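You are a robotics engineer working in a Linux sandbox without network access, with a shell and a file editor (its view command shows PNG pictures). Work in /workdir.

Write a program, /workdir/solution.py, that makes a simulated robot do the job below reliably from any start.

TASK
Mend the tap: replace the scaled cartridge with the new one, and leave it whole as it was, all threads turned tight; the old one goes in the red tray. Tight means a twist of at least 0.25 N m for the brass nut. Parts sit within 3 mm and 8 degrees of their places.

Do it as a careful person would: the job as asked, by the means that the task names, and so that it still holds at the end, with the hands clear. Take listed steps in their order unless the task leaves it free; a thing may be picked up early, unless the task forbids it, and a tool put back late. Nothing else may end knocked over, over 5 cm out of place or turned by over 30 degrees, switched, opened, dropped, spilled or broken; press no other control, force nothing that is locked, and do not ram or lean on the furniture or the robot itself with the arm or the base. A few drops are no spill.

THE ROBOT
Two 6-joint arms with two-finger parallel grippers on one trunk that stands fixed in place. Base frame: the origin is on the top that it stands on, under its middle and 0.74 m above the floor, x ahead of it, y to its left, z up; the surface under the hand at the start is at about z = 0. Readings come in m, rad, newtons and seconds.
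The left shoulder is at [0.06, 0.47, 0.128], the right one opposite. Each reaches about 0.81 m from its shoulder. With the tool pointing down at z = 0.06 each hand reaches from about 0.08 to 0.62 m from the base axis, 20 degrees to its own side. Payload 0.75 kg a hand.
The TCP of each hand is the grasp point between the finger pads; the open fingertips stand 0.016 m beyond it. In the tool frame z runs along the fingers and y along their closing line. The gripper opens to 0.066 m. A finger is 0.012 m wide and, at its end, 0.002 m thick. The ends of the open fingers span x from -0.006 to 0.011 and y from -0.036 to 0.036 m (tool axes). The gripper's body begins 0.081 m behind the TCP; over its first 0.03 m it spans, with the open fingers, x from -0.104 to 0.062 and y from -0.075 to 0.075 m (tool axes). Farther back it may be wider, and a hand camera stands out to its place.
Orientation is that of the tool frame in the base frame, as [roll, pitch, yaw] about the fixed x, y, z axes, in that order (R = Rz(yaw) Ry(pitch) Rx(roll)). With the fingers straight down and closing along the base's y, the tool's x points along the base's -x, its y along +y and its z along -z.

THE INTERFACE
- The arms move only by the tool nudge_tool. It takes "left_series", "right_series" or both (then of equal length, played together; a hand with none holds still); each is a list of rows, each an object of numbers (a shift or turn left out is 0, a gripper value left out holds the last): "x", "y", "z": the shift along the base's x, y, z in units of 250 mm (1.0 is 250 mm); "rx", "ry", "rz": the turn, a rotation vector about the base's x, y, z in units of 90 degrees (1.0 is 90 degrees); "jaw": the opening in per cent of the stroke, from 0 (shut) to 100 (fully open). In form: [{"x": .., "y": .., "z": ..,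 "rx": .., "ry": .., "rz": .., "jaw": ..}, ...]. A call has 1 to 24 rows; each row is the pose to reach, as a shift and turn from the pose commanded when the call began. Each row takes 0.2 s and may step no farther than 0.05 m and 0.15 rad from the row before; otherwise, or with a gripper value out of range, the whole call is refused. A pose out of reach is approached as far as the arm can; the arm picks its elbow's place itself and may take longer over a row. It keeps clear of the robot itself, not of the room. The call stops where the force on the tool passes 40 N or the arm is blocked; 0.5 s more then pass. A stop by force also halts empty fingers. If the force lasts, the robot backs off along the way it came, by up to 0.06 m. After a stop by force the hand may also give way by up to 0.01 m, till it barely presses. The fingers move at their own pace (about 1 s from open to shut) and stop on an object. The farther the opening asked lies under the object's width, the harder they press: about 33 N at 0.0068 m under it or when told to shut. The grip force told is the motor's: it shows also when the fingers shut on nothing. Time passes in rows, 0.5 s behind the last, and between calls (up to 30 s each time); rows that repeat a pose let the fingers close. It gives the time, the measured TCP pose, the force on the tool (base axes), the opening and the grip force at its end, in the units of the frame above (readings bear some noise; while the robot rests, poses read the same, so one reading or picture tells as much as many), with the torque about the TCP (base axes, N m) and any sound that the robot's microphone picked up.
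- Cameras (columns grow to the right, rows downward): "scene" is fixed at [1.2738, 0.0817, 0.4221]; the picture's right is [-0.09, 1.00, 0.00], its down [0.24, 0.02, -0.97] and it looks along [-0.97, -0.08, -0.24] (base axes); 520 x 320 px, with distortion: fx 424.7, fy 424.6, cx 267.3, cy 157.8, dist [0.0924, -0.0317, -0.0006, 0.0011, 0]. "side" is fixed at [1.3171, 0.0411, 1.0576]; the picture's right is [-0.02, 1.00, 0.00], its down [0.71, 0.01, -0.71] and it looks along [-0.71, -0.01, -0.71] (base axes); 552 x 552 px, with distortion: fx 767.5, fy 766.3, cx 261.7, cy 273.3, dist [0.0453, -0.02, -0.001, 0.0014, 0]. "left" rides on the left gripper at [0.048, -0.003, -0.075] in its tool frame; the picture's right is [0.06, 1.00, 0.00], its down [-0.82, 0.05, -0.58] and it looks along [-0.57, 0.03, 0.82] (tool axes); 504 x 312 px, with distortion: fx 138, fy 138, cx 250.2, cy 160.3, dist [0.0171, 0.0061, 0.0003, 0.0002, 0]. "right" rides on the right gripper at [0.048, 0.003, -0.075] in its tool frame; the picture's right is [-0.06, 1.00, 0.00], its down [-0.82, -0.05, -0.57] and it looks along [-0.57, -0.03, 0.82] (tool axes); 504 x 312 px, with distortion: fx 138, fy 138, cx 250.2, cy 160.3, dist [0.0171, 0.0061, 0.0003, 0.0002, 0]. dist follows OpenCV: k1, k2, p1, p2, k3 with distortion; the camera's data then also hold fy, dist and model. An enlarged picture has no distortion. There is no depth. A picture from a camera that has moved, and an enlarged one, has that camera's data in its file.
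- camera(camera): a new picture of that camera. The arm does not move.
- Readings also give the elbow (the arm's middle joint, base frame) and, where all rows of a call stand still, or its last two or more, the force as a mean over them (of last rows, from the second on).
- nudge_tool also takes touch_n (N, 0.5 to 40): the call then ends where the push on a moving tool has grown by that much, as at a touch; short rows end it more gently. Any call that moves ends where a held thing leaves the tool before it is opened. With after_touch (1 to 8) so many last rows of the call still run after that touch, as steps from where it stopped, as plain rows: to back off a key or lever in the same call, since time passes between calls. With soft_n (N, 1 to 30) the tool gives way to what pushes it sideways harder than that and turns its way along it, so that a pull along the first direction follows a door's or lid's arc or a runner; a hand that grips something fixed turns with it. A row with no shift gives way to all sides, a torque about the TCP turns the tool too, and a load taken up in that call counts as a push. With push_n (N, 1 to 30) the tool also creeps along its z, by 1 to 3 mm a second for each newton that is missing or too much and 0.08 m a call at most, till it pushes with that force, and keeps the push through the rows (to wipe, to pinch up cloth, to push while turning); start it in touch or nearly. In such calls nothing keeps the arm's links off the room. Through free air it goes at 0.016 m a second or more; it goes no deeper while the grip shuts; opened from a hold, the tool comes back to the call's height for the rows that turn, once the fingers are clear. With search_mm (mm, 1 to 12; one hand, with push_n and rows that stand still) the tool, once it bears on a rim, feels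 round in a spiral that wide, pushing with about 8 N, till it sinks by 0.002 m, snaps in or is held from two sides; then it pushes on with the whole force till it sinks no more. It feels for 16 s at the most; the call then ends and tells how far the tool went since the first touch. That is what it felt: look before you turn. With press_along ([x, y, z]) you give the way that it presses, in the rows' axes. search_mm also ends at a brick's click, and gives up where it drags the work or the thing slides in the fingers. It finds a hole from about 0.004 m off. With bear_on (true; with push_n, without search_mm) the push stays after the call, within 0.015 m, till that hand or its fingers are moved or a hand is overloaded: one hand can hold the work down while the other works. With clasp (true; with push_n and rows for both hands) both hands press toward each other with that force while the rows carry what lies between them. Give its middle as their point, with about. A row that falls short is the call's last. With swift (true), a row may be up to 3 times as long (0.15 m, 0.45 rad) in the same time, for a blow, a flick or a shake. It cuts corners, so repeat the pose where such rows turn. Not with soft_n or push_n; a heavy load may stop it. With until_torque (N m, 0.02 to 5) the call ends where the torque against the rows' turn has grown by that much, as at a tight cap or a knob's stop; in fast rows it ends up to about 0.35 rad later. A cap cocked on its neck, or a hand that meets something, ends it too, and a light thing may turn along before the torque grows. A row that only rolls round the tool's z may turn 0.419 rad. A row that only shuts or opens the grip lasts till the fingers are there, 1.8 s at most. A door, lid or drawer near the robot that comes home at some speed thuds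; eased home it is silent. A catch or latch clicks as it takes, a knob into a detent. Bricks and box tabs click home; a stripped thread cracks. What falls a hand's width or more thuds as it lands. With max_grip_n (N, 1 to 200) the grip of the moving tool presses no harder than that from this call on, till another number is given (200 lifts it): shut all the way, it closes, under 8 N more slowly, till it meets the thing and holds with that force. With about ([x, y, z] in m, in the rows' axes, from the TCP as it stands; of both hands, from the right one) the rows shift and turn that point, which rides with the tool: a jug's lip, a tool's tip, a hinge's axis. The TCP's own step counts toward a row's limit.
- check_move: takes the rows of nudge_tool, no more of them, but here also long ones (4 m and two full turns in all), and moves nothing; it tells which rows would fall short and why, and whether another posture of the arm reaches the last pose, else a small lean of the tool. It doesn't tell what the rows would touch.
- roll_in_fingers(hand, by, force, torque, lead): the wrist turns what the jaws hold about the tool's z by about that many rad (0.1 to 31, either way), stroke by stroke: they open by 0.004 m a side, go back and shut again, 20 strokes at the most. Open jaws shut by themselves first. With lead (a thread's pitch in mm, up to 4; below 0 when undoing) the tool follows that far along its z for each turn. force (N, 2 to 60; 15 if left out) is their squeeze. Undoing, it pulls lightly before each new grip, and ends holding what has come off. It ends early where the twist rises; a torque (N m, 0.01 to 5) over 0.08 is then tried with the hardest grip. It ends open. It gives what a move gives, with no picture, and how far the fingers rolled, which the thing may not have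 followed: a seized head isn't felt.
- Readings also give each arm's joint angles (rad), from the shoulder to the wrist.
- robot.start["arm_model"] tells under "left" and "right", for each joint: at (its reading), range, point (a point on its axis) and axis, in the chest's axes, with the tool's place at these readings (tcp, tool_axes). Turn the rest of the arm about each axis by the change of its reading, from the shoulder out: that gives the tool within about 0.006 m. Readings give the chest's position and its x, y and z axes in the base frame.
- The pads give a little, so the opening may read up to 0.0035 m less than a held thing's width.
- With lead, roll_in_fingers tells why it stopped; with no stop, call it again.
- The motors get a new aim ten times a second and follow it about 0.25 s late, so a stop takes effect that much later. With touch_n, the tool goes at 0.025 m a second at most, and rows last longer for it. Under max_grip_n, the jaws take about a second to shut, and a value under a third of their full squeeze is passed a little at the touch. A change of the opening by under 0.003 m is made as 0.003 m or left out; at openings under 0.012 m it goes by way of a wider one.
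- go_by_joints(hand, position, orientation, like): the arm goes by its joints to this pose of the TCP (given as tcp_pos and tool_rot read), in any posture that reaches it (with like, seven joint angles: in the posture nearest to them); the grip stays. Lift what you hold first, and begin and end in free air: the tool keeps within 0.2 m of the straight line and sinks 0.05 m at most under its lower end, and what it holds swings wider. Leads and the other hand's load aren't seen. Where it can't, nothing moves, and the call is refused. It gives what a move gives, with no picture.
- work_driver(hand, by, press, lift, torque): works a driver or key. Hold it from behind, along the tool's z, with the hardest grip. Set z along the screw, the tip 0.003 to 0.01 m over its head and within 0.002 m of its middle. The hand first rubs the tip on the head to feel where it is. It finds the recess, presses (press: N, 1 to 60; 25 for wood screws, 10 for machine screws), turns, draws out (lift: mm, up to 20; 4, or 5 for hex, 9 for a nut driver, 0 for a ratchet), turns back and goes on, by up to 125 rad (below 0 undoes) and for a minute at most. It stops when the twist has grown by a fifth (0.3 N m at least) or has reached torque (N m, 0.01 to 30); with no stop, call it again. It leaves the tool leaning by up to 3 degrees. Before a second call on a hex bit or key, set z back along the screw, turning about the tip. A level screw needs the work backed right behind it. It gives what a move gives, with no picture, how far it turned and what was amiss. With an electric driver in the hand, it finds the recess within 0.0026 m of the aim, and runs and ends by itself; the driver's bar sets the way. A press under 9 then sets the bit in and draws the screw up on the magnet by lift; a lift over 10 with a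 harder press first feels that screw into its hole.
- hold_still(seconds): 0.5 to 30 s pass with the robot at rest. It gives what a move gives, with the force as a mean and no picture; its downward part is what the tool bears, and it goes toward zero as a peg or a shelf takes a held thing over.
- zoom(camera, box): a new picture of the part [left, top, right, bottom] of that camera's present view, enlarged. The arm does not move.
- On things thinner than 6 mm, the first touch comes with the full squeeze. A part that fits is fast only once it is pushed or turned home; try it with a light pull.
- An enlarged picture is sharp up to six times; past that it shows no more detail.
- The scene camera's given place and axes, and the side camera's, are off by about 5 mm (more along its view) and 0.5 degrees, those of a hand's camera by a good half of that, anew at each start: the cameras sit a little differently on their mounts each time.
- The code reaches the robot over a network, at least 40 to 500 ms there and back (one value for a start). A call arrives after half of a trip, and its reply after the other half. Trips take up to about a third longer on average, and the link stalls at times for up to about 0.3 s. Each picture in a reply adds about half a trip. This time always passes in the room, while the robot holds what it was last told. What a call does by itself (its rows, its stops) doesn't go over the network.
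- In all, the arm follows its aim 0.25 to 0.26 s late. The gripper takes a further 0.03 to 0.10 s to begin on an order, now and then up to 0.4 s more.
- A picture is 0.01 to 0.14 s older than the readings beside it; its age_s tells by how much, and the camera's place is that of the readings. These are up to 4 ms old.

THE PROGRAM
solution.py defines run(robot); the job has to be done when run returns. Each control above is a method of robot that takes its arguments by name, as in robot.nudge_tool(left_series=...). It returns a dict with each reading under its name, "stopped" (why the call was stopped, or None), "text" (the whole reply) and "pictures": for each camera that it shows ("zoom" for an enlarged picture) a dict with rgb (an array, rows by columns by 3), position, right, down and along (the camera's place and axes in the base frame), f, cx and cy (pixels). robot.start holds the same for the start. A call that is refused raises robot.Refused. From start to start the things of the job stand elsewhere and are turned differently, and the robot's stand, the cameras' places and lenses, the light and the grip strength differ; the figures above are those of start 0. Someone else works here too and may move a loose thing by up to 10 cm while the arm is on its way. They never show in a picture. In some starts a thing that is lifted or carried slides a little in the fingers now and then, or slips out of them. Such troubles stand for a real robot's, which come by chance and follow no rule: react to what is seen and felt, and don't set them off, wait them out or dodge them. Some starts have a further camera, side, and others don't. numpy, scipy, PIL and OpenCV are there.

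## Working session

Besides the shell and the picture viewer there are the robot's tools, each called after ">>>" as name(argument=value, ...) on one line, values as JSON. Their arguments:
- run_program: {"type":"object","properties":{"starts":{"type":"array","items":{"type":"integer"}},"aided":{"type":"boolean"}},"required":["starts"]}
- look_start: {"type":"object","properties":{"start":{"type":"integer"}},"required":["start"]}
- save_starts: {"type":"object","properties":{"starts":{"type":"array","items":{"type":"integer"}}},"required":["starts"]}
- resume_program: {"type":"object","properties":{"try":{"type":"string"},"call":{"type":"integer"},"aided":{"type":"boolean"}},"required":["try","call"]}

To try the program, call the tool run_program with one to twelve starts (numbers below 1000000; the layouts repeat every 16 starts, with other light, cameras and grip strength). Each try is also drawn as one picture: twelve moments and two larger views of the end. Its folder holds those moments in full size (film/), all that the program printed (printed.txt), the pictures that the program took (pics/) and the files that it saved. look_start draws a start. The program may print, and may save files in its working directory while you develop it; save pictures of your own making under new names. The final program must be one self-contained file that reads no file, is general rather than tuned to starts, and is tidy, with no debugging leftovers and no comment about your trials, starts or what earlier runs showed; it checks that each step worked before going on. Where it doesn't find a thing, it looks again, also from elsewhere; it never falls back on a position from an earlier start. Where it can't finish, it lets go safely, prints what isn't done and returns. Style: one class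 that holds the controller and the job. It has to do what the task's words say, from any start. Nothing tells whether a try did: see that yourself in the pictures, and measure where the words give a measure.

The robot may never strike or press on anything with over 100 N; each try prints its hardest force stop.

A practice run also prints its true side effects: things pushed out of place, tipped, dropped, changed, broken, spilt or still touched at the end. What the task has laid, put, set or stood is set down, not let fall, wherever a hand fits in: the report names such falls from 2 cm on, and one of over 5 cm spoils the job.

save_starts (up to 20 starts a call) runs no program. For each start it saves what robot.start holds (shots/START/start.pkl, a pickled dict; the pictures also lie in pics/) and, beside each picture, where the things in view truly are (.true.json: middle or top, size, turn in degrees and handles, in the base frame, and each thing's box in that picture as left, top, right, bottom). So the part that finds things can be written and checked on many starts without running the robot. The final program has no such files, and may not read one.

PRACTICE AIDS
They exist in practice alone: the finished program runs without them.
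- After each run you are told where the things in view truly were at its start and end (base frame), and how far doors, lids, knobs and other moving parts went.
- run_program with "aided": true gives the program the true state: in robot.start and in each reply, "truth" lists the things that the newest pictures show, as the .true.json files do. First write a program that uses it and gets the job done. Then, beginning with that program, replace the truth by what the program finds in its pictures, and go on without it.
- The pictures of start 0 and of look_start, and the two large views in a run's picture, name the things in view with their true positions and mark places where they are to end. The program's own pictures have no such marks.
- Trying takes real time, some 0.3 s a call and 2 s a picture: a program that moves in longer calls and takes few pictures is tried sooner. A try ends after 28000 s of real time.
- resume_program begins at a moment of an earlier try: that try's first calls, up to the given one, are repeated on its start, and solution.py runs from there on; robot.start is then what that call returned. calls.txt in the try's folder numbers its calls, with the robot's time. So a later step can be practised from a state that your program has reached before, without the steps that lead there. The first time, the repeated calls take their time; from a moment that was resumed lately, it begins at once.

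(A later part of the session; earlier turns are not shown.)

>>> run_program(starts=[170,171,172,173,174,176,177,178,179,180,181,185], aided=true)

```text
start 170: the program ran to its end; ended at 1442 s after 752 calls; force stops 0; side effects: none; picture: runs/039_start170/film.png
truly, at the start (base frame, m): new cartridge middle [0.331, 0.025, 0.039], turned -37.0 degrees; cover dome middle [0.453, -0.092, 0.104], turned 135.0 degrees; tap lever middle [0.427, -0.066, 0.14], turned 135.0 degrees; red tray top [0.559, -0.233, 0.012], turned 135.0 degrees; tap leaflet middle [0.206, -0.248, 0.133], turned 131.0 degrees; tap body middle [0.433, -0.072, 0.054], turned 135.0 degrees; blue work mat middle [0.445, -0.078, 0.004], turned 135.0 degrees; red tray middle [0.559, -0.233, 0.018], turned 135.0 degrees
truly, at the end (base frame, m): new cartridge middle [0.453, -0.092, 0.105], turned 135.0 degrees; cover dome middle [0.453, -0.092, 0.104], turned 49.0 degrees; tap lever middle [0.427, -0.066, 0.14], turned 134.0 degrees; scaled cartridge middle [0.553, -0.239, 0.043], turned 106.0 degrees; red tray top [0.559, -0.233, 0.012], turned 135.0 degrees; tap leaflet middle [0.206, -0.248, 0.133], turned 131.0 degrees; charcoal towel middle [0.089, -0.709, 0.408], its own corners [[0.239, -0.838, 0.268], [-0.034, -0.573, 0.265], [-0.056, -0.581, 0.271], [0.202, -0.849, 0.265]], 9% lying open; yellow t-shirt middle [0.348, -0.652, 0.036], its own corners (two of the hem, then the upper outer ends) [[0.398, -0.581, 0.006], [0.357, -0.649, 0.005], [0.244, -0.616, 0.005], [0.441, -0.664, 0.005]], the middle of its top edge [0.265, -0.696, 0.006], 20% lying open; washing tub middle [0.342, -0.645, 0.043], turned 135.0 degrees; tap body middle [0.433, -0.072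, 0.054], turned 135.0 degrees; red tray middle [0.559, -0.233, 0.018], turned 135.0 degrees
dropped new cartridge
dropped lever
dropped dome
dropped nut
the nut is to be taken another way
dropped new cartridge
the new cartridge sits too high
dropped nut
The tap is mended.
[752 1442s] end; cpu 135 s

start 171: the program ran to its end; ended at 480 s after 198 calls; force stops 0; side effects: none; picture: runs/039_start171/film.png
truly, at the start (base frame, m): new cartridge middle [0.448, 0.07, 0.039], turned 86.0 degrees; cover dome middle [0.453, -0.092, 0.104], turned 135.0 degrees; tap lever middle [0.427, -0.066, 0.14], turned 135.0 degrees; red tray top [0.559, -0.233, 0.012], turned 135.0 degrees; tap leaflet middle [0.189, -0.217, 0.133], turned 136.0 degrees; tap body middle [0.433, -0.072, 0.054], turned 135.0 degrees; blue work mat middle [0.445, -0.078, 0.004], turned 135.0 degrees; red tray middle [0.559, -0.233, 0.018], turned 135.0 degrees
truly, at the end (base frame, m): new cartridge middle [0.534, 0.07, 0.018], turned -41.0 degrees; cover dome middle [0.453, -0.092, 0.104], turned 135.0 degrees; tap lever middle [0.427, -0.066, 0.14], turned 135.0 degrees; red tray top [0.559, -0.233, 0.012], turned 135.0 degrees; tap leaflet middle [0.189, -0.217, 0.133], turned 136.0 degrees; charcoal towel middle [0.089, -0.709, 0.408], its own corners [[0.239, -0.838, 0.268], [-0.034, -0.573, 0.265], [-0.056, -0.581, 0.271], [0.202, -0.849, 0.265]], 9% lying open; yellow t-shirt middle [0.348, -0.652, 0.036], its own corners (two of the hem, then the upper outer ends) [[0.398, -0.581, 0.006], [0.357, -0.649, 0.005], [0.244, -0.616, 0.005], [0.441, -0.664, 0.005]], the middle of its top edge [0.265, -0.696, 0.006], 20% lying open; washing tub middle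 [0.342, -0.645, 0.043], turned 135.0 degrees; tap body middle [0.433, -0.072, 0.054], turned 135.0 degrees; red tray middle [0.559, -0.233, 0.018], turned 135.0 degrees
dropped new cartridge
dropped new cartridge
dropped new cartridge
Stopped: no hand can get at the new cartridge. Not done: have the new cartridge at hand, take the lever off, take the dome off, take the nut off, put 
[198 480s] end; cpu 99 s

start 172: the program ran to its end; ended at 1267 s after 650 calls; force stops 0; side effects: none; picture: runs/039_start172/film.png
truly, at the start (base frame, m): new cartridge middle [0.331, 0.147, 0.039], turned 65.0 degrees; cover dome middle [0.453, -0.092, 0.104], turned 135.0 degrees; tap lever middle [0.427, -0.066, 0.14], turned 135.0 degrees; red tray top [0.559, -0.233, 0.012], turned 135.0 degrees; tap leaflet middle [0.196, -0.211, 0.133], turned 140.0 degrees; tap body middle [0.433, -0.072, 0.054], turned 135.0 degrees; blue work mat middle [0.445, -0.078, 0.004], turned 135.0 degrees; red tray middle [0.559, -0.233, 0.018], turned 135.0 degrees
truly, at the end (base frame, m): new cartridge middle [0.453, -0.092, 0.105], turned 135.0 degrees; cover dome middle [0.453, -0.092, 0.104], turned 99.0 degrees; tap lever middle [0.428, -0.066, 0.14], turned 134.0 degrees; scaled cartridge middle [0.579, -0.23, 0.043], turned 166.0 degrees; red tray top [0.561, -0.235, 0.012], turned 134.0 degrees; tap leaflet middle [0.196, -0.211, 0.133], turned 140.0 degrees; charcoal towel middle [0.089, -0.709, 0.408], its own corners [[0.239, -0.838, 0.268], [-0.034, -0.573, 0.265], [-0.056, -0.581, 0.271], [0.202, -0.849, 0.265]], 9% lying open; yellow t-shirt middle [0.348, -0.652, 0.036], its own corners (two of the hem, then the upper outer ends)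 [[0.398, -0.581, 0.006], [0.357, -0.649, 0.005], [0.244, -0.616, 0.005], [0.441, -0.664, 0.005]], the middle of its top edge [0.265, -0.696, 0.006], 20% lying open; tap body middle [0.433, -0.073, 0.054], turned 135.0 degrees; washing tub middle [0.342, -0.645, 0.043], turned 135.0 degrees; red tray middle [0.561, -0.235, 0.018], turned 134.0 degrees
dropped new cartridge
dropped dome
dropped old cartridge
the new cartridge sits too high
dropped nut
dropped dome
The tap is mended.
[650 1267s] end; cpu 109 s

start 173: the program ran to its end; ended at 834 s after 524 calls; force stops 0; side effects: none; picture: runs/039_start173/film.png
truly, at the start (base frame, m): new cartridge middle [0.344, 0.043, 0.039], turned -31.0 degrees; cover dome middle [0.453, -0.092, 0.104], turned 135.0 degrees; tap lever middle [0.427, -0.066, 0.14], turned 135.0 degrees; red tray top [0.559, -0.233, 0.012], turned 135.0 degrees; tap leaflet middle [0.298, -0.248, 0.133], turned 135.0 degrees; tap body middle [0.433, -0.072, 0.054], turned 135.0 degrees; blue work mat middle [0.445, -0.078, 0.004], turned 135.0 degrees; red tray middle [0.559, -0.233, 0.018], turned 135.0 degrees
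truly, at the end (base frame, m): new cartridge middle [0.456, -0.092, 0.105], turned -44.0 degrees; cover dome middle [0.455, -0.092, 0.104], turned 135.0 degrees; brass nut middle [0.455, -0.092, 0.102], turned -32.0 degrees; tap lever middle [0.267, 0.039, 0.026], turned 76.0 degrees; scaled cartridge middle [0.552, -0.24, 0.043], turned 105.0 degrees; red tray top [0.559, -0.233, 0.012], turned 135.0 degrees; tap leaflet middle [0.298, -0.248, 0.133], turned 135.0 degrees; charcoal towel middle [0.089, -0.709, 0.408], its own corners [[0.239, -0.838, 0.268], [-0.034, -0.573, 0.265], [-0.055, -0.581, 0.271], [0.202, -0.849, 0.265]], 9% lying open; yellow t-shirt middle [0.348, -0.652, 0.036], its own corners (two of the hem, then the upper outer ends) [[0.398, -0.581, 0.006], [0.357, -0.649, 0.005], [0.244, -0.616, 0.005], [0.441, -0.664, 0.005]], the middle of its top edge [0.265, -0.696, 0.006], 20% lying open; washing tub middle [0.342, -0.645, 0.043], turned 135.0 degrees; tap body middle [0.435, -0.073, 0.054], turned 136.0 degrees; red tray middle [0.559, -0.233, 0.018], turned 135.0 degrees
dropped nut
dropped old cartridge
dropped lever
the lever is to be taken another way
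the fingers didn't get the lever
the lever is to be taken another way
the lever is to be taken another way
the lever is to be taken another way
Stopped: no hand can get at the lever. Not done: put the lever on, press the lever home, take the hands away.
[524 834s] end; cpu 95 s

start 174: the program ran to its end; ended at 1151 s after 676 calls; force stops 0; side effects: none; picture: runs/039_start174/film.png
truly, at the start (base frame, m): new cartridge middle [0.314, 0.018, 0.039], turned -59.0 degrees; cover dome middle [0.453, -0.092, 0.104], turned 135.0 degrees; tap lever middle [0.427, -0.066, 0.14], turned 135.0 degrees; red tray top [0.559, -0.233, 0.012], turned 135.0 degrees; tap leaflet middle [0.189, -0.236, 0.133], turned 127.0 degrees; tap body middle [0.433, -0.072, 0.054], turned 135.0 degrees; blue work mat middle [0.445, -0.078, 0.004], turned 135.0 degrees; red tray middle [0.559, -0.233, 0.018], turned 135.0 degrees
truly, at the end (base frame, m): new cartridge middle [0.454, -0.092, 0.105], turned 135.0 degrees; cover dome middle [0.453, -0.092, 0.104], turned 141.0 degrees; tap lever middle [0.428, -0.066, 0.14], turned 134.0 degrees; scaled cartridge middle [0.554, -0.24, 0.043], turned 105.0 degrees; red tray top [0.559, -0.233, 0.012], turned 135.0 degrees; tap leaflet middle [0.189, -0.236, 0.133], turned 127.0 degrees; yellow t-shirt middle [0.348, -0.652, 0.036], its own corners (two of the hem, then the upper outer ends) [[0.398, -0.581, 0.006], [0.357, -0.649, 0.005], [0.244, -0.616, 0.005], [0.441, -0.664, 0.005]], the middle of its top edge [0.265, -0.696, 0.006], 20% lying open; tap body middle [0.433, -0.072, 0.054], turned 135.0 degrees; washing tub middle [0.342, -0.645, 0.043], turned 135.0 degrees; red tray middle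 [0.559, -0.233, 0.018], turned 135.0 degrees
dropped new cartridge
the new cartridge is to be taken another way
dropped dome
dropped lever
the lever is to be taken another way
the lever isn't where it was
the lever isn't where it was
The tap is mended.
[676 1151s] end; cpu 131 s

start 176: the program ran to its end; ended at 1353 s after 671 calls; force stops 0; side effects: none; picture: runs/039_start176/film.png
truly, at the start (base frame, m): new cartridge middle [0.331, 0.107, 0.039], turned 154.0 degrees; cover dome middle [0.453, -0.092, 0.104], turned 135.0 degrees; tap lever middle [0.427, -0.066, 0.14], turned 135.0 degrees; red tray top [0.559, -0.233, 0.012], turned 135.0 degrees; tap leaflet middle [0.196, -0.208, 0.133], turned 148.0 degrees; tap body middle [0.433, -0.072, 0.054], turned 135.0 degrees; blue work mat middle [0.445, -0.078, 0.004], turned 135.0 degrees; red tray middle [0.559, -0.233, 0.018], turned 135.0 degrees
truly, at the end (base frame, m): new cartridge middle [0.453, -0.091, 0.105], turned 136.0 degrees; cover dome middle [0.453, -0.091, 0.104], turned 131.0 degrees; tap lever middle [0.428, -0.065, 0.14], turned 133.0 degrees; scaled cartridge middle [0.555, -0.237, 0.043], turned 104.0 degrees; red tray top [0.559, -0.233, 0.012], turned 135.0 degrees; tap leaflet middle [0.196, -0.208, 0.133], turned 148.0 degrees; charcoal towel middle [0.089, -0.709, 0.408], its own corners [[0.239, -0.838, 0.268], [-0.034, -0.573, 0.265], [-0.056, -0.581, 0.271], [0.202, -0.849, 0.265]], 9% lying open; yellow t-shirt middle [0.348, -0.652, 0.036], its own corners (two of the hem, then the upper outer ends) [[0.398, -0.581, 0.006], [0.357, -0.649, 0.005], [0.244, -0.616, 0.005], [0.441, -0.664, 0.005]], the middle of its top edge [0.265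, -0.696, 0.006], 20% lying open; washing tub middle [0.342, -0.645, 0.043], turned 135.0 degrees; tap body middle [0.433, -0.072, 0.054], turned 135.0 degrees; red tray middle [0.559, -0.233, 0.018], turned 135.0 degrees
dropped dome
the dome is to be taken another way
dropped old cartridge
the fingers didn't get the old cartridge
the fingers didn't get the old cartridge
the fingers didn't get the old cartridge
the fingers didn't get the old cartridge
the fingers didn't get the old cartridge
the fingers didn't get the old cartridge
the old cartridge isn't where it was
dropped nut
dropped lever
The tap is mended.
[671 1353s] end; cpu 126 s

start 177: the program ran to its end; ended at 808 s after 478 calls; force stops 0; side effects: none; picture: runs/039_start177/film.png
truly, at the start (base frame, m): new cartridge middle [0.308, 0.102, 0.039], turned -44.0 degrees; cover dome middle [0.453, -0.092, 0.104], turned 135.0 degrees; tap lever middle [0.427, -0.066, 0.14], turned 135.0 degrees; red tray top [0.559, -0.233, 0.012], turned 135.0 degrees; tap leaflet middle [0.172, -0.22, 0.133], turned 129.0 degrees; tap body middle [0.433, -0.072, 0.054], turned 135.0 degrees; blue work mat middle [0.445, -0.078, 0.004], turned 135.0 degrees; red tray middle [0.559, -0.233, 0.018], turned 135.0 degrees
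truly, at the end (base frame, m): new cartridge middle [0.453, -0.092, 0.105], turned -44.0 degrees; cover dome middle [0.454, -0.092, 0.104], turned 112.0 degrees; tap lever middle [0.428, -0.066, 0.14], turned 135.0 degrees; scaled cartridge middle [0.566, -0.229, 0.043], turned -134.0 degrees; red tray top [0.559, -0.233, 0.012], turned 135.0 degrees; tap leaflet middle [0.172, -0.22, 0.133], turned 129.0 degrees; charcoal towel middle [0.089, -0.709, 0.408], its own corners [[0.239, -0.838, 0.268], [-0.034, -0.573, 0.265], [-0.055, -0.581, 0.27], [0.202, -0.849, 0.265]], 9% lying open; yellow t-shirt middle [0.348, -0.652, 0.036], its own corners (two of the hem, then the upper outer ends) [[0.398, -0.581, 0.006], [0.357, -0.649, 0.005], [0.244, -0.616, 0.005], [0.441, -0.664, 0.005]], the middle of its top edge [0.265, -0.696, 0.006], 20% lying open; tap body middle [0.433, -0.072, 0.054], turned 135.0 degrees; washing tub middle [0.342, -0.645, 0.043], turned 135.0 degrees; red tray middle [0.559, -0.233, 0.018], turned 135.0 degrees
dropped dome
dropped nut
dropped old cartridge
The tap is mended.
[478 808s] end; cpu 68 s

start 178: the program ran to its end; ended at 940 s after 593 calls; force stops 0; side effects: none; picture: runs/039_start178/film.png
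truly, at the start (base frame, m): new cartridge middle [0.331, 0.147, 0.039], turned -169.0 degrees; cover dome middle [0.453, -0.092, 0.104], turned 135.0 degrees; tap lever middle [0.427, -0.066, 0.14], turned 135.0 degrees; red tray top [0.559, -0.233, 0.012], turned 135.0 degrees; tap leaflet middle [0.205, -0.199, 0.133], turned 136.0 degrees; tap body middle [0.433, -0.072, 0.054], turned 135.0 degrees; blue work mat middle [0.445, -0.078, 0.004], turned 135.0 degrees; red tray middle [0.559, -0.233, 0.018], turned 135.0 degrees
truly, at the end (base frame, m): new cartridge middle [0.452, -0.094, 0.105], turned 134.0 degrees; cover dome middle [0.453, -0.093, 0.104], turned 104.0 degrees; tap lever middle [0.428, -0.066, 0.14], turned 132.0 degrees; scaled cartridge middle [0.554, -0.241, 0.043], turned 104.0 degrees; red tray top [0.559, -0.233, 0.012], turned 135.0 degrees; tap leaflet middle [0.205, -0.199, 0.133], turned 136.0 degrees; charcoal towel middle [0.089, -0.709, 0.408], its own corners [[0.239, -0.838, 0.268], [-0.034, -0.573, 0.265], [-0.056, -0.581, 0.271], [0.202, -0.849, 0.265]], 9% lying open; yellow t-shirt middle [0.348, -0.652, 0.036], its own corners (two of the hem, then the upper outer ends) [[0.398, -0.581, 0.006], [0.357, -0.649, 0.005], [0.244, -0.616, 0.005], [0.441, -0.664, 0.005]], the middle of its top edge [0.265, -0.696, 0.006], 20% lying open; washing tub middle [0.342, -0.645, 0.043], turned 135.0 degrees; tap body middle [0.433, -0.073, 0.054], turned 134.0 degrees; red tray middle [0.559, -0.233, 0.018], turned 135.0 degrees
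dropped lever
dropped new cartridge
the new cartridge isn't where it was
dropped nut
dropped lever
The tap is mended.
[593 940s] end; cpu 103 s

start 179: the program ran to its end; ended at 968 s after 574 calls; force stops 0; side effects: none; picture: runs/039_start179/film.png
truly, at the start (base frame, m): new cartridge middle [0.342, 0.089, 0.039], turned -152.0 degrees; cover dome middle [0.453, -0.092, 0.104], turned 135.0 degrees; tap lever middle [0.427, -0.066, 0.14], turned 135.0 degrees; red tray top [0.559, -0.233, 0.012], turned 135.0 degrees; tap leaflet middle [0.2, -0.191, 0.133], turned 139.0 degrees; tap body middle [0.433, -0.072, 0.054], turned 135.0 degrees; blue work mat middle [0.445, -0.078, 0.004], turned 135.0 degrees; red tray middle [0.559, -0.233, 0.018], turned 135.0 degrees
truly, at the end (base frame, m): new cartridge middle [0.453, -0.092, 0.105], turned 135.0 degrees; cover dome middle [0.453, -0.092, 0.104], turned 110.0 degrees; tap lever middle [0.427, -0.067, 0.14], turned 136.0 degrees; scaled cartridge middle [0.554, -0.239, 0.043], turned 105.0 degrees; red tray top [0.559, -0.233, 0.012], turned 135.0 degrees; tap leaflet middle [0.2, -0.191, 0.133], turned 139.0 degrees; charcoal towel middle [0.089, -0.709, 0.408], its own corners [[0.239, -0.838, 0.268], [-0.034, -0.573, 0.265], [-0.056, -0.581, 0.271], [0.202, -0.849, 0.265]], 9% lying open; yellow t-shirt middle [0.348, -0.652, 0.036], its own corners (two of the hem, then the upper outer ends) [[0.398, -0.581, 0.006], [0.357, -0.649, 0.005], [0.244, -0.616, 0.005], [0.441, -0.664, 0.005]], the middle of its top edge [0.265, -0.696, 0.006], 20% lying open; tap body middle [0.433, -0.072, 0.054], turned 135.0 degrees; washing tub middle [0.342, -0.645, 0.043],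 turned 135.0 degrees; red tray middle [0.559, -0.233, 0.018], turned 135.0 degrees
dropped lever
dropped nut
dropped new cartridge
dropped dome
dropped lever
The tap is mended.
[574 968s] end; cpu 91 s

start 180: the program ran to its end; ended at 949 s after 559 calls; force stops 0; side effects: none; picture: runs/039_start180/film.png
truly, at the start (base frame, m): new cartridge middle [0.303, -0.01, 0.039], turned 111.0 degrees; cover dome middle [0.453, -0.092, 0.104], turned 135.0 degrees; tap lever middle [0.427, -0.066, 0.14], turned 135.0 degrees; red tray top [0.559, -0.233, 0.012], turned 135.0 degrees; tap leaflet middle [0.179, -0.222, 0.133], turned 132.0 degrees; tap body middle [0.433, -0.072, 0.054], turned 135.0 degrees; blue work mat middle [0.445, -0.078, 0.004], turned 135.0 degrees; red tray middle [0.559, -0.233, 0.018], turned 135.0 degrees
truly, at the end (base frame, m): new cartridge middle [0.453, -0.092, 0.105], turned 134.0 degrees; cover dome middle [0.453, -0.091, 0.104], turned 135.0 degrees; tap lever middle [0.427, -0.066, 0.14], turned 135.0 degrees; scaled cartridge middle [0.553, -0.241, 0.043], turned 105.0 degrees; red tray top [0.559, -0.233, 0.012], turned 135.0 degrees; tap leaflet middle [0.179, -0.222, 0.133], turned 132.0 degrees; charcoal towel middle [0.089, -0.709, 0.408], its own corners [[0.239, -0.838, 0.268], [-0.034, -0.573, 0.265], [-0.056, -0.581, 0.271], [0.202, -0.849, 0.265]], 9% lying open; yellow t-shirt middle [0.348, -0.652, 0.036], its own corners (two of the hem, then the upper outer ends) [[0.398, -0.581, 0.006], [0.357, -0.649, 0.005], [0.244, -0.616, 0.005], [0.441, -0.664, 0.005]], the middle of its top edge [0.265, -0.696, 0.006], 20% lying open; tap body middle [0.433, -0.072, 0.054], turned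 135.0 degrees; washing tub middle [0.342, -0.645, 0.043], turned 135.0 degrees; red tray middle [0.559, -0.233, 0.018], turned 135.0 degrees
dropped lever
dropped new cartridge
dropped new cartridge
dropped nut
The tap is mended.
[559 949s] end; cpu 84 s

start 181: the program ran to its end; ended at 697 s after 384 calls; force stops 0; side effects: tp ring on the floor; picture: runs/039_start181/film.png
truly, at the start (base frame, m): new cartridge middle [0.356, 0.052, 0.039], turned 97.0 degrees; cover dome middle [0.262, -0.099, 0.104], turned 45.0 degrees; tap lever middle [0.287, -0.073, 0.14], turned 45.0 degrees; red tray top [0.12, -0.205, 0.012], turned 45.0 degrees; folded t-shirt middle [0.361, 0.675, 0.036], turned 46.0 degrees; tap body middle [0.281, -0.079, 0.054], turned 45.0 degrees; folded t-shirt middle [0.365, 0.667, 0.015], turned 44.0 degrees; red tray middle [0.12, -0.205, 0.018], turned 45.0 degrees; pile board middle [0.366, 0.666, 0.003], turned 45.0 degrees; blue work mat middle [0.276, -0.092, 0.004], turned 45.0 degrees; tap leaflet middle [0.226, 0.195, 0.133], turned 49.0 degrees
truly, at the end (base frame, m): new cartridge middle [0.356, 0.052, 0.039], turned 97.0 degrees; cover dome middle [0.406, -0.066, 0.024], turned -14.0 degrees; tap lever middle [0.215, -0.309, 0.026], turned -14.0 degrees; scaled cartridge middle [0.259, -0.1, 0.105], turned 47.0 degrees; red tray top [0.12, -0.205, 0.012], turned 45.0 degrees; tap leaflet middle [0.226, 0.195, 0.133], turned 49.0 degrees; red tray middle [0.12, -0.205, 0.018], turned 45.0 degrees; tap body middle [0.278, -0.08, 0.054], turned 47.0 degrees; blue work mat middle [0.276, -0.092, 0.004], turned 45.0 degrees; folded t-shirt middle [0.361, 0.675, 0.036], turned 46.0 degrees
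dropped lever
dropped nut
the nut is caught
the fingers didn't get the nut
the fingers didn't get the nut
the fingers didn't get the nut
the fingers didn't get the nut
the fingers didn't get the nut
the fingers didn't get the nut
the fingers didn't get the nut
the fingers didn't get the nut
the fingers didn't get the nut
the fingers didn't get the nut
the fingers didn't get the nut
the fingers didn't get the nut
the fingers didn't get the nut
Stopped: it went amiss too often. Not done: take the nut off, put the old cartridge in the tray, fit the new cartridge, put the nut on, tighten the nu
[384 697s] end; cpu 59 s

start 185: the program ran to its end; ended at 402 s after 200 calls; force stops 0; side effects: none; picture: runs/039_start185/film.png
truly, at the start (base frame, m): new cartridge middle [0.491, 0.108, 0.017], turned 127.0 degrees; cover dome middle [0.453, -0.092, 0.104], turned 135.0 degrees; tap lever middle [0.427, -0.066, 0.14], turned 135.0 degrees; red tray top [0.559, -0.233, 0.012], turned 135.0 degrees; tap leaflet middle [0.186, -0.24, 0.133], turned 130.0 degrees; tap body middle [0.433, -0.072, 0.054], turned 135.0 degrees; blue work mat middle [0.445, -0.078, 0.004], turned 135.0 degrees; red tray middle [0.559, -0.233, 0.018], turned 135.0 degrees
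truly, at the end (base frame, m): new cartridge middle [0.259, 0.056, 0.039], turned 45.0 degrees; cover dome middle [0.453, -0.092, 0.104], turned 135.0 degrees; brass nut middle [0.453, -0.092, 0.102], turned 135.0 degrees; tap lever middle [0.49, -0.365, 0.018], turned 12.0 degrees; scaled cartridge middle [0.453, -0.092, 0.105], turned 135.0 degrees; red tray top [0.559, -0.233, 0.012], turned 135.0 degrees; tap leaflet middle [0.186, -0.24, 0.133], turned 130.0 degrees; tap body middle [0.433, -0.072, 0.054], turned 135.0 degrees; red tray middle [0.559, -0.233, 0.018], turned 135.0 degrees; yellow t-shirt middle [0.339, -0.672, 0.036], its own corners (two of the hem, then the upper outer ends) [[0.39, -0.602, 0.006], [0.348, -0.669, 0.005], [0.236, -0.635, 0.005], [0.432, -0.685, 0.005]], the middle of its top edge [0.255, -0.715, 0.006], 21% lying open; washing tub middle [0.334, -0.664, 0.043], turned 134.0 degrees
the new cartridge is to be taken another way
dropped lever
the lever isn't where it was
the lever is to be taken another way
the lever is to be taken another way
Stopped: no hand can get at the lever. Not done: take the lever off, take the dome off, take the nut off, put the old cartridge in the tray, fit the n
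[200 402s] end; cpu 63 s
```

```bash
cd /workdir/dev; for s in 181 185; do echo == $s; grep -n "DROP" ../runs/039_start$s/full.txt; done; awk '/DROP nut/{f=1} f' ../runs/039_start181/full.txt | cut -c1-170 | head -50; echo; awk '/DROP lever/{f=1} f' ../runs/039_start185/full.txt | cut -c1-170 | head -50
```

```text
== 181
15:[51 111s] DROP lever [ -8 -14 185]
45:[178 334s] DROP nut [-58 -52 176]
== 185
32:[91 178s] DROP lever [122  30 176]
[178 334s] DROP nut [-58 -52 176]
dropped nut; trying again
[180 334s] search nut [-58 -52 176]
[189 352s] suspects: truth [-798 2003 -730] tilt 180 rank 7 off 1993 
[198 366s] examine nut 0.74 spot [ 10   0 115] tilt 20/180 err [1978.4 -856.3  823.1] (stale)
[202 382s] locate nut [0.72] [-3  2 93] tilt 18/180 err [1976.2 -852.4  823.4] (stale)
[205 385s] locate nut [0.74] [-2  3 92] tilt 18/180 err [1976.8 -850.9  822. ] (stale)
[210 394s] closed on nut r [ -5.4   3.6 101.8] tilt [10.2  2.9] hd -87 F [0.5, 1.5, 0.5] Mz -0.02 w 0.0505
[212 397s] let go nut tilt 18 r [ -8.5   5.5 103.8] tilt [9.8 3.2] hd -86 F [-1.2, -0.4, 4.1] Mz 0.13 w 0.0498
the nut is caught; trying again
the fingers didn't get the nut; trying again
the fingers didn't get the nut; trying again
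the fingers didn't get the nut; trying again
the fingers didn't get the nut; trying again
the fingers didn't get the nut; trying again
the fingers didn't get the nut; trying again
the fingers didn't get the nut; trying again
the fingers didn't get the nut; trying again
the fingers didn't get the nut; trying again
the fingers didn't get the nut; trying again
the fingers didn't get the nut; trying again
the fingers didn't get the nut; trying again
the fingers didn't get the nut; trying again
Stopped: it went amiss too often. Not done: take the nut off, put the old cartridge in the tray, fit the new cartridge, put the nut on, tighten the nut, put the dome on, 

[91 178s] DROP lever [122  30 176]
dropped lever; trying again
[93 178s] leaflet err [-1.   3.5] 0.2
[93 178s] search lever [122  30 176]
[101 194s] suspects: truth [133 105  16] tilt 178 rank 2 off 18 
[110 209s] examine lever 0.80 spot [75  0 90] tilt 110/178 err [104.3  51.1  21.8]
[115 227s] locate lever [0.06]
the lever isn't where it was; trying again
[117 227s] leaflet err [-0.8  4.4] 0.3
[117 227s] search lever [93  1 58]
[125 245s] reg BAD [0.2 0.2 0.2] [(59, 110), (0, 73), (20, 19)]
[125 245s] find_again plate [0. 0.]
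[125 245s] suspects: truth [133 105  16] tilt 178 rank 6 off 12 
[128 252s] find_again plate [0. 0.]
[132 259s] find_again plate [0. 0.]
[134 259s] examine lever 0.81 spot [110  78  28] tilt 176/178 err [-1.6 -1.6  0.6]
[141 282s] locate lever [0.86] [119  89  18] tilt 175/178 err [-0.  -1.4  0.7]
[143 285s] find_again plate [0. 0.]
[144 285s] locate lever [0.85] [119  89  17] tilt 176/178 err [ 0.2 -1.2  0.2]
[147 290s] closed on lever r [104.7  78.   37.3] tilt [ 32.5 -13.2] hd 158 F [3.1, 2.2, 0.2] Mz 0.0 w 0.0439
[149 292s] hold lever [0.84, 0.84] d [-0.   1.2] 0.0 tilt 177/178 err [ 0.6 -0.6 -2.1]
[155 311s] hold lever [0.89, 0.91] d [ 0.7 -1.1] -0.0 tilt 90/88 err [ 3.5  1.3 -2.1]
[156 313s] let go lever tilt 90 r [-219.5  208.1   26.5] tilt [ 36.8 -31.1] hd -8 F [-2.9, -2.0, 7.6] Mz 0.07 w 0.0439
[160 319s] search lever [-210  184   20]
[168 340s] suspects: truth [-219  167   18] tilt 90 rank 0 off 31 
[177 353s] examine lever 0.66 spot [-204  194   20] tilt 91/90 err [ 1.7 -2.4 -1. ]
[186 373s] examine lever 0.75 spot [-219  107   20] tilt 83/90 err [14.5 91.5  2.2]
[189 384s] locate lever [0.62] [-184   94   24] tilt 81/90 err [12.  91.8  1.4]
[192 387s] locate lever [0.67] [-195   91   16] tilt 76/90 err [25.2 87.9 -9.8]
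the lever is to be taken another way; trying again
[194 387s] leaflet err [-0.7  4.1] 0.1
[197 393s] locate lever [0.66] [-192   94   15] tilt 67/90 err [ 21.   87.8 -10.8]
the lever is to be taken another way; trying again
[199 393s] leaflet err [-0.5  4.1] 0.0
Stopped: no hand can get at the lever. Not done: take the lever off, take the dome off, take the nut off, put the old cartridge in the tray, fit the new cartridge, put th
```

View /workdir/runs/039_start181/film.png

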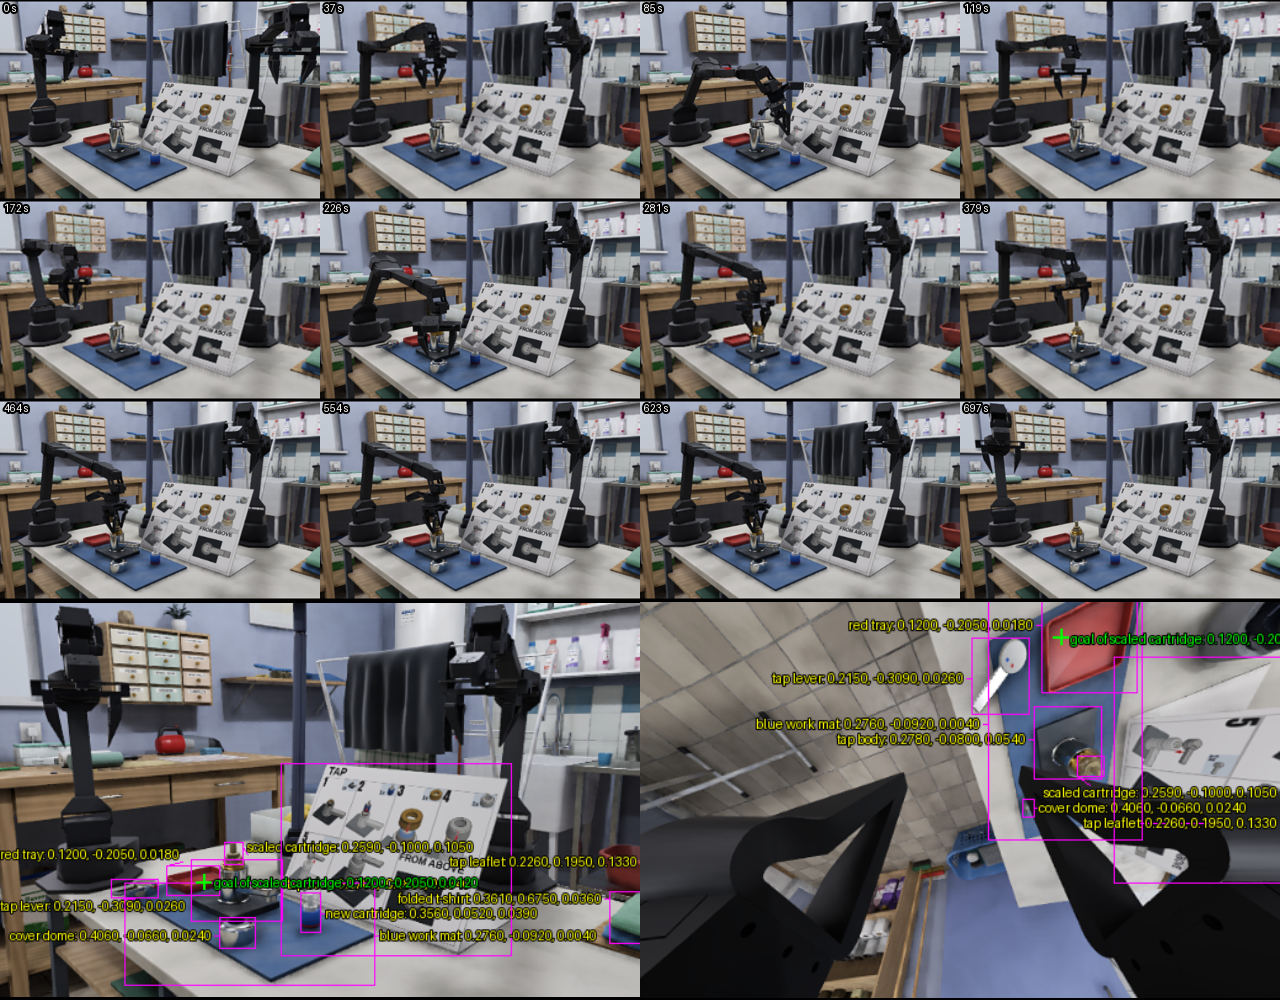

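```bash
cd /workdir/dev; export OMP_NUM_THREADS=1 OPENBLAS_NUM_THREADS=1; sed -n 1,200p h2.py | cut -c1-220; cat ov.py | cut -c1-200
```

```text
import pickle, time, traceback, numpy as np, cv2
import tap
from tap import *
np.set_printoptions(precision=1,suppress=True,linewidth=170)
TN={'lever':'tap lever','dome':'cover dome','nut':'brass nut','old cartridge':'scaled cartridge','new cartridge':'new cartridge'}
CENTRE={'lever':(.0365,0,.0175),'dome':(0,0,.016),'nut':(0,0,.01),OLD:(0,0,.031),NEW:(0,0,.031)}
def true_name(truth,name):
    if TN[name] in truth: return TN[name]
    for k in truth:
        if name=='nut' and 'nut' in k: return k
def true_tap(truth):
    t=truth['tap body']; return flat(t['centre'][0],t['centre'][1],np.radians(t['yaw']))@pose(p=[-0.028,0,0])
KEEP=('robot','pics','snaps','log')
deg=lambda T:np.degrees(np.arccos(np.clip(T[2,2],-1,1)))
class Dev(TapMender):
    SAVE=True; WATCH=False
    def __init__(s,robot,load=None,n=None):
        s.pics=[]; s.snaps={}; s.log=[]
        if load:
            s.__dict__.update(pickle.loads(pickle.load(open(load,'rb'))[n])); s.robot=robot
            if 'right_tcp_pos' in robot.start: s.now=robot.start
            return
        s.n=0; s.step=0; s.truth={}; s.fresh=set(); s.tag=''
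        super().__init__(robot); s.aided=bool(robot.start.get('truth')); s.take(robot.start)
    def take(s,r):
        if r.get('truth') is None: return
        s.fresh=set()
        for t in r['truth']:
            if 'centre' in t: s.truth[t['name']]=t; s.fresh.add(t['name'])
    def say(s,*a): print(f"[{s.n} {s.now.get('t',0):.0f}s]",*a)
    def call(s,name,**a):
        try: r=super().call(name,**a)
        finally: s.n+=1
        if r.get('stopped'): s.say('STOP',name,r['stopped'][:90])
        odd=[l for l in r['text'].split('\n') if l and not l.startswith(('hardest press','left_','right_','chest','t:','stops so','stopped','right joints','left joints'))]
        if odd and name not in('camera','zoom'): s.say('TEXT',name,[o[:140] for o in odd])
        s.take(r)
        if s.hand and 'right_tcp_pos' in r:
            s.log.append((s.n,name,r['t'],s.hand,s.tool(),s.opening(),r[s.hand+'_contact_force'],r[s.hand+'_moment'],s.tag))
        return r
    def keep(s,p,kind):
        if s.SAVE:
            s.pics.append(dict(pic=p,kind=kind,n=s.n,tag=s.tag,truth={k:s.truth[k] for k in s.truth},fresh=set(s.fresh),state=s.state.copy(),held=s.held,hold=s.hold,on_tap=dict(s.on_tap),loose=dict(s.loose),lost=dict(s.l
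            if len(s.pics)>3: s.pack(s.pics[-4])
    def pack(s,e):
        p=e['pic']
        if 'png' not in p: e['pic']={k:v for k,v in p.items() if k not in('rgb','layers','mask')}; e['pic']['png']=cv2.imencode('.jpg',p['rgb'].astype(np.uint8),[1,97,cv2.IMWRITE_JPEG_SAMPLING_FACTOR,cv2.IMWRITE_JPEG_SAM
    def look(s,c):
        p=super().look(c); s.keep(p,'wide'); return p
    def close_up(s,c,point,r):
        p=super().close_up(c,point,r); s.keep(p,'zoom'); return p
    def find_leaflet(s,pics):
        L0=s.leaflet; super().find_leaflet(pics)
        if s.aided and 'tap leaflet' in s.truth and (s.leaflet is not L0 or s.step in(2,11)):
            l=s.truth['tap leaflet']; L=flat(*l['centre'][:2],np.radians(l['yaw']))@pose(p=[0,-.0965,0]); D=inv(L)@inv(s.frame())@s.leaflet
            s.say('leaflet err',D[:2,3]*1e3,'%.1f'%np.degrees(yaw_of(D)))
    def bear_down(s,f):
        r=super().bear_down(f); s.show(f'bore {f}'); return r
    def register(s,pic,reaches=(10,5,3)):
        before=s.tool() if s.hand==pic['camera'] else None; pl=s.where('plate')
        a=super().register(pic,reaches)
        if before is not None:
            d=gap(inv(pl)@before,inv(s.where('plate'))@s.tool())
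            bad=sum(v[0] for v in a.values())<.6*sum(v[1] for v in a.values())
            if length(d[:3])>.0025 or sum(v[0] for v in a.values())<.4*sum(v[1] for v in a.values()): s.say('reg','BAD' if bad else '',d[:3]*1e3,list(a.values()))
        return a
    def frame(s):
        return s.where('plate')@inv(true_tap(s.truth)) if 'tap body' in s.truth else np.eye(4)
    def at(s,P): return (put(inv(s.where('plate')),P)*1e3).round().astype(int)
    def err(s,name,T):
        k=true_name(s.truth,name) if s.aided else None
        if T is None: return ''
        msg=f'tilt {deg(T):.0f}'
        if not k: return msg
        t=s.truth[k]; e=(put(T,CENTRE[name])-put(s.frame(),t['centre']))*1e3; per=np.degrees(PARTS[name].period)
        msg+=f"/{t['tilt']} err {e}"
        if per and t['tilt']<30: msg+=' yaw %.0f'%((np.degrees(yaw_of(inv(s.frame())@T))-t['yaw']+per/2)%per-per/2)
        return msg+('' if k in s.fresh else ' (stale)')
    def match(s,name,pic,T,steps,*a,**k):
        r=super().match(name,pic,T,steps,*a,**k); s.last=r[0]; s.lasts=getattr(s,'lasts',[])[-5:]+[round(float(r[0]),2)]; return r
    def locate(s,name):
        s.tag='locate '+name; s.lasts=[]
        try: super().locate(name)
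        finally: s.say(f'locate {name} {s.lasts}',*([s.at(s.middle_of(name)),s.err(name,s.loose[name])] if name in s.loose else []))
    def examine(s,name,spot):
        s.tag='examine '+name; score,T=super().examine(name,spot)
        s.say(f'examine {name} {score:.2f} spot',s.at(spot),s.err(name,T)); return score,T
    def search(s,name):
        s.tag='search '+name; s.say('search',name,s.at(s.lost[name])); return super().search(name)
    def suspects(s,last,pics):
        r=super().suspects(last,pics); k=true_name(s.truth,next(iter(s.lost))) if s.aided else None
        if k:
            c=put(s.frame(),s.truth[k]['centre']); d=[length((x-c)[:2]) for x in r]; s.say('suspects: truth',s.at(c),'tilt',s.truth[k]['tilt'],'rank',int(np.argmin(d)),'off %.0f'%(min(d)*1e3),'' if k in s.fresh else '(st
        return r
    def find_again(s,box,pic):
        b=s.where(box); super().find_again(box,pic); s.say("find_again",box,gap(b,s.where(box))[:2]*1e3)
    def measure_hold(s):
        s.tag='hold '+str(s.held); before=s.hold; s.lasts=[]; super().measure_hold(); d=gap(before,s.hold)
        s.say(f"hold {s.held} {s.lasts} d",d[[0,2]]*1e3,'%.1f'%np.degrees(d[4]),s.err(s.held,s.pose_of(s.held)))
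    def show(s,tag):
        T=inv(s.where('plate'))@s.tool(); h=s.hand
        s.say(tag,h[0],T[:3,3]*1e3,'tilt',np.degrees(T[:2,2]),'hd %.0f'%np.degrees(np.arctan2(-T[1,0],-T[0,0])),'F',s.now[h+'_contact_force'],'Mz',s.now[h+'_moment'][2],'w',s.opening())
    def close_on(s,name,grasp):
        try: return super().close_on(name,grasp)
        finally: s.show('closed on '+name)
    def lower(s,yaw):
        n=s.n; r=super().lower(yaw); s.show(f'lowered {s.held} high {r*1e3:.1f} calls {s.n-n}'); return r
    def seen_on_tap(s,name):
        s.tag='seat '+name; score,T=super().seen_on_tap(name); ref=s.heights.get(OLD if name==NEW else name,(0,PARTS[name].seat))
        s.say(f'seen {name} {score:.2f} rise {(T[2,3]-ref[1])*1e3:.1f}',s.err(name,T)); return score,T
    def spin(s,angle,step=0.4,**how):
        r0=s.roll(); r=super().spin(angle,step,**how)
        if s.opening()<0.055: s.show(f'spin {s.roll()-r0:.2f}')
        return r
    def let_go(s):
        s.show(f'let go {s.held} tilt {deg(s.pose_of(s.held)):.0f}'); return super().let_go()
    def steps(s): return super().steps()[s.step:]
    def free_hand(s):
        s.snaps[s.n]=pickle.dumps({k:v for k,v in s.__dict__.items() if k not in KEEP}); return super().free_hand()
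    def attempt(s,step,*args):
        s.say('=====',step.__name__,*args); s.tag=step.__name__
        r=super().attempt(step,*args); s.step+=1
        return r
    def go(s):
        import sys,io
        real=sys.stdout; sys.stdout=buf=io.StringIO()
        try: s.mend()
        except Exception: traceback.print_exc(file=sys.stdout)
        finally:
            sys.stdout=real; text=buf.getvalue(); open('full.txt','w').write(text)
            print('\n'.join(l[:150].replace('; trying again','') for l in text.split('\n') if l and (l[0]!='[' or 'leant' in l or 'STOP' in l and 'torque grew' not in l and 'left the tool' not in l))[-700:])
            for e in s.pics: s.pack(e)
            pickle.dump(s.snaps,open('snaps.pkl','wb')); pickle.dump(s.pics,open('data.pkl','wb')); pickle.dump(s.log,open('log.pkl','wb'))
            s.say('end; cpu %.0f s'%time.process_time())
def unpack(e):
    p=dict(e['pic']); p['rgb']=cv2.imdecode(p['png'],1).astype(np.float32); p['mask']=TapMender.hidden(None,p,[]); p['least']=.8; return p
def mind(e):
    b=TapMender.__new__(TapMender); b.state=e['state']; b.arm_radius=.026; b.held=e['held']; b.hold=e['hold']; b.lost=dict(e.get('lost',{}))
    b.on_tap=dict(e['on_tap']) if isinstance(e['on_tap'],dict) else {n:np.eye(4) for n in e['on_tap']}; b.loose={}
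    for n,v in e['loose'].items(): b.loose[n]=b.landed(n,flat(*v[1])) if isinstance(v,tuple) else v
    if e.get('leaflet') is not None: b.leaflet=e['leaflet']
    else: l=e['truth']['tap leaflet']; b.leaflet=b.where('plate')@inv(true_tap(e['truth']))@flat(*l['centre'][:2],np.radians(l['yaw']))@pose(p=[0,-.0965,0])
    return b
import sys,glob,pickle; sys.path.insert(0,'/workdir/dev')
from h2 import *
def overlay(pic,look,T,scale=1):
    im=cv2.resize(pic['rgb'].astype(np.uint8),None,fx=scale,fy=scale,interpolation=cv2.INTER_CUBIC)
    w=visible(look,put(inv(T),pic['T'][:3,3])[None])[0]/np.abs(look[:,14]); uv=(project(pic,put(T,look[:,:3]))+.5)*scale-.5
    for (u,v),k,l in zip(uv,w,look[:,13]):
        if k>.4 and abs(u)<3000 and abs(v)<3000: cv2.circle(im,(int(u*16),int(v*16)),20,(0,255,0) if l==0 else (255,0,255),-1,cv2.LINE_AA,4)
    return im
def montage(ims,cols,W,out='/workdir/v/a.png'):
    ims=[cv2.resize(i,(W,int(i.shape[0]*W/i.shape[1])),interpolation=cv2.INTER_AREA) for i in ims]; rows=[]
    for k in range(0,len(ims),cols):
        r=ims[k:k+cols]; H=max(i.shape[0] for i in r); r=np.hstack([np.pad(i,((0,H-i.shape[0]),(0,0),(0,0))) for i in r]); rows.append(np.pad(r,((0,0),(0,W*cols-r.shape[1]),(0,0))))
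    cv2.imwrite(out,np.vstack(rows)[:,:,::-1])
def label(im,t):
    im=np.ascontiguousarray(im); cv2.putText(im,t,(3,16),0,.55,(0,0,0),3); cv2.putText(im,t,(3,16),0,.55,(255,255,0),1); return im
```

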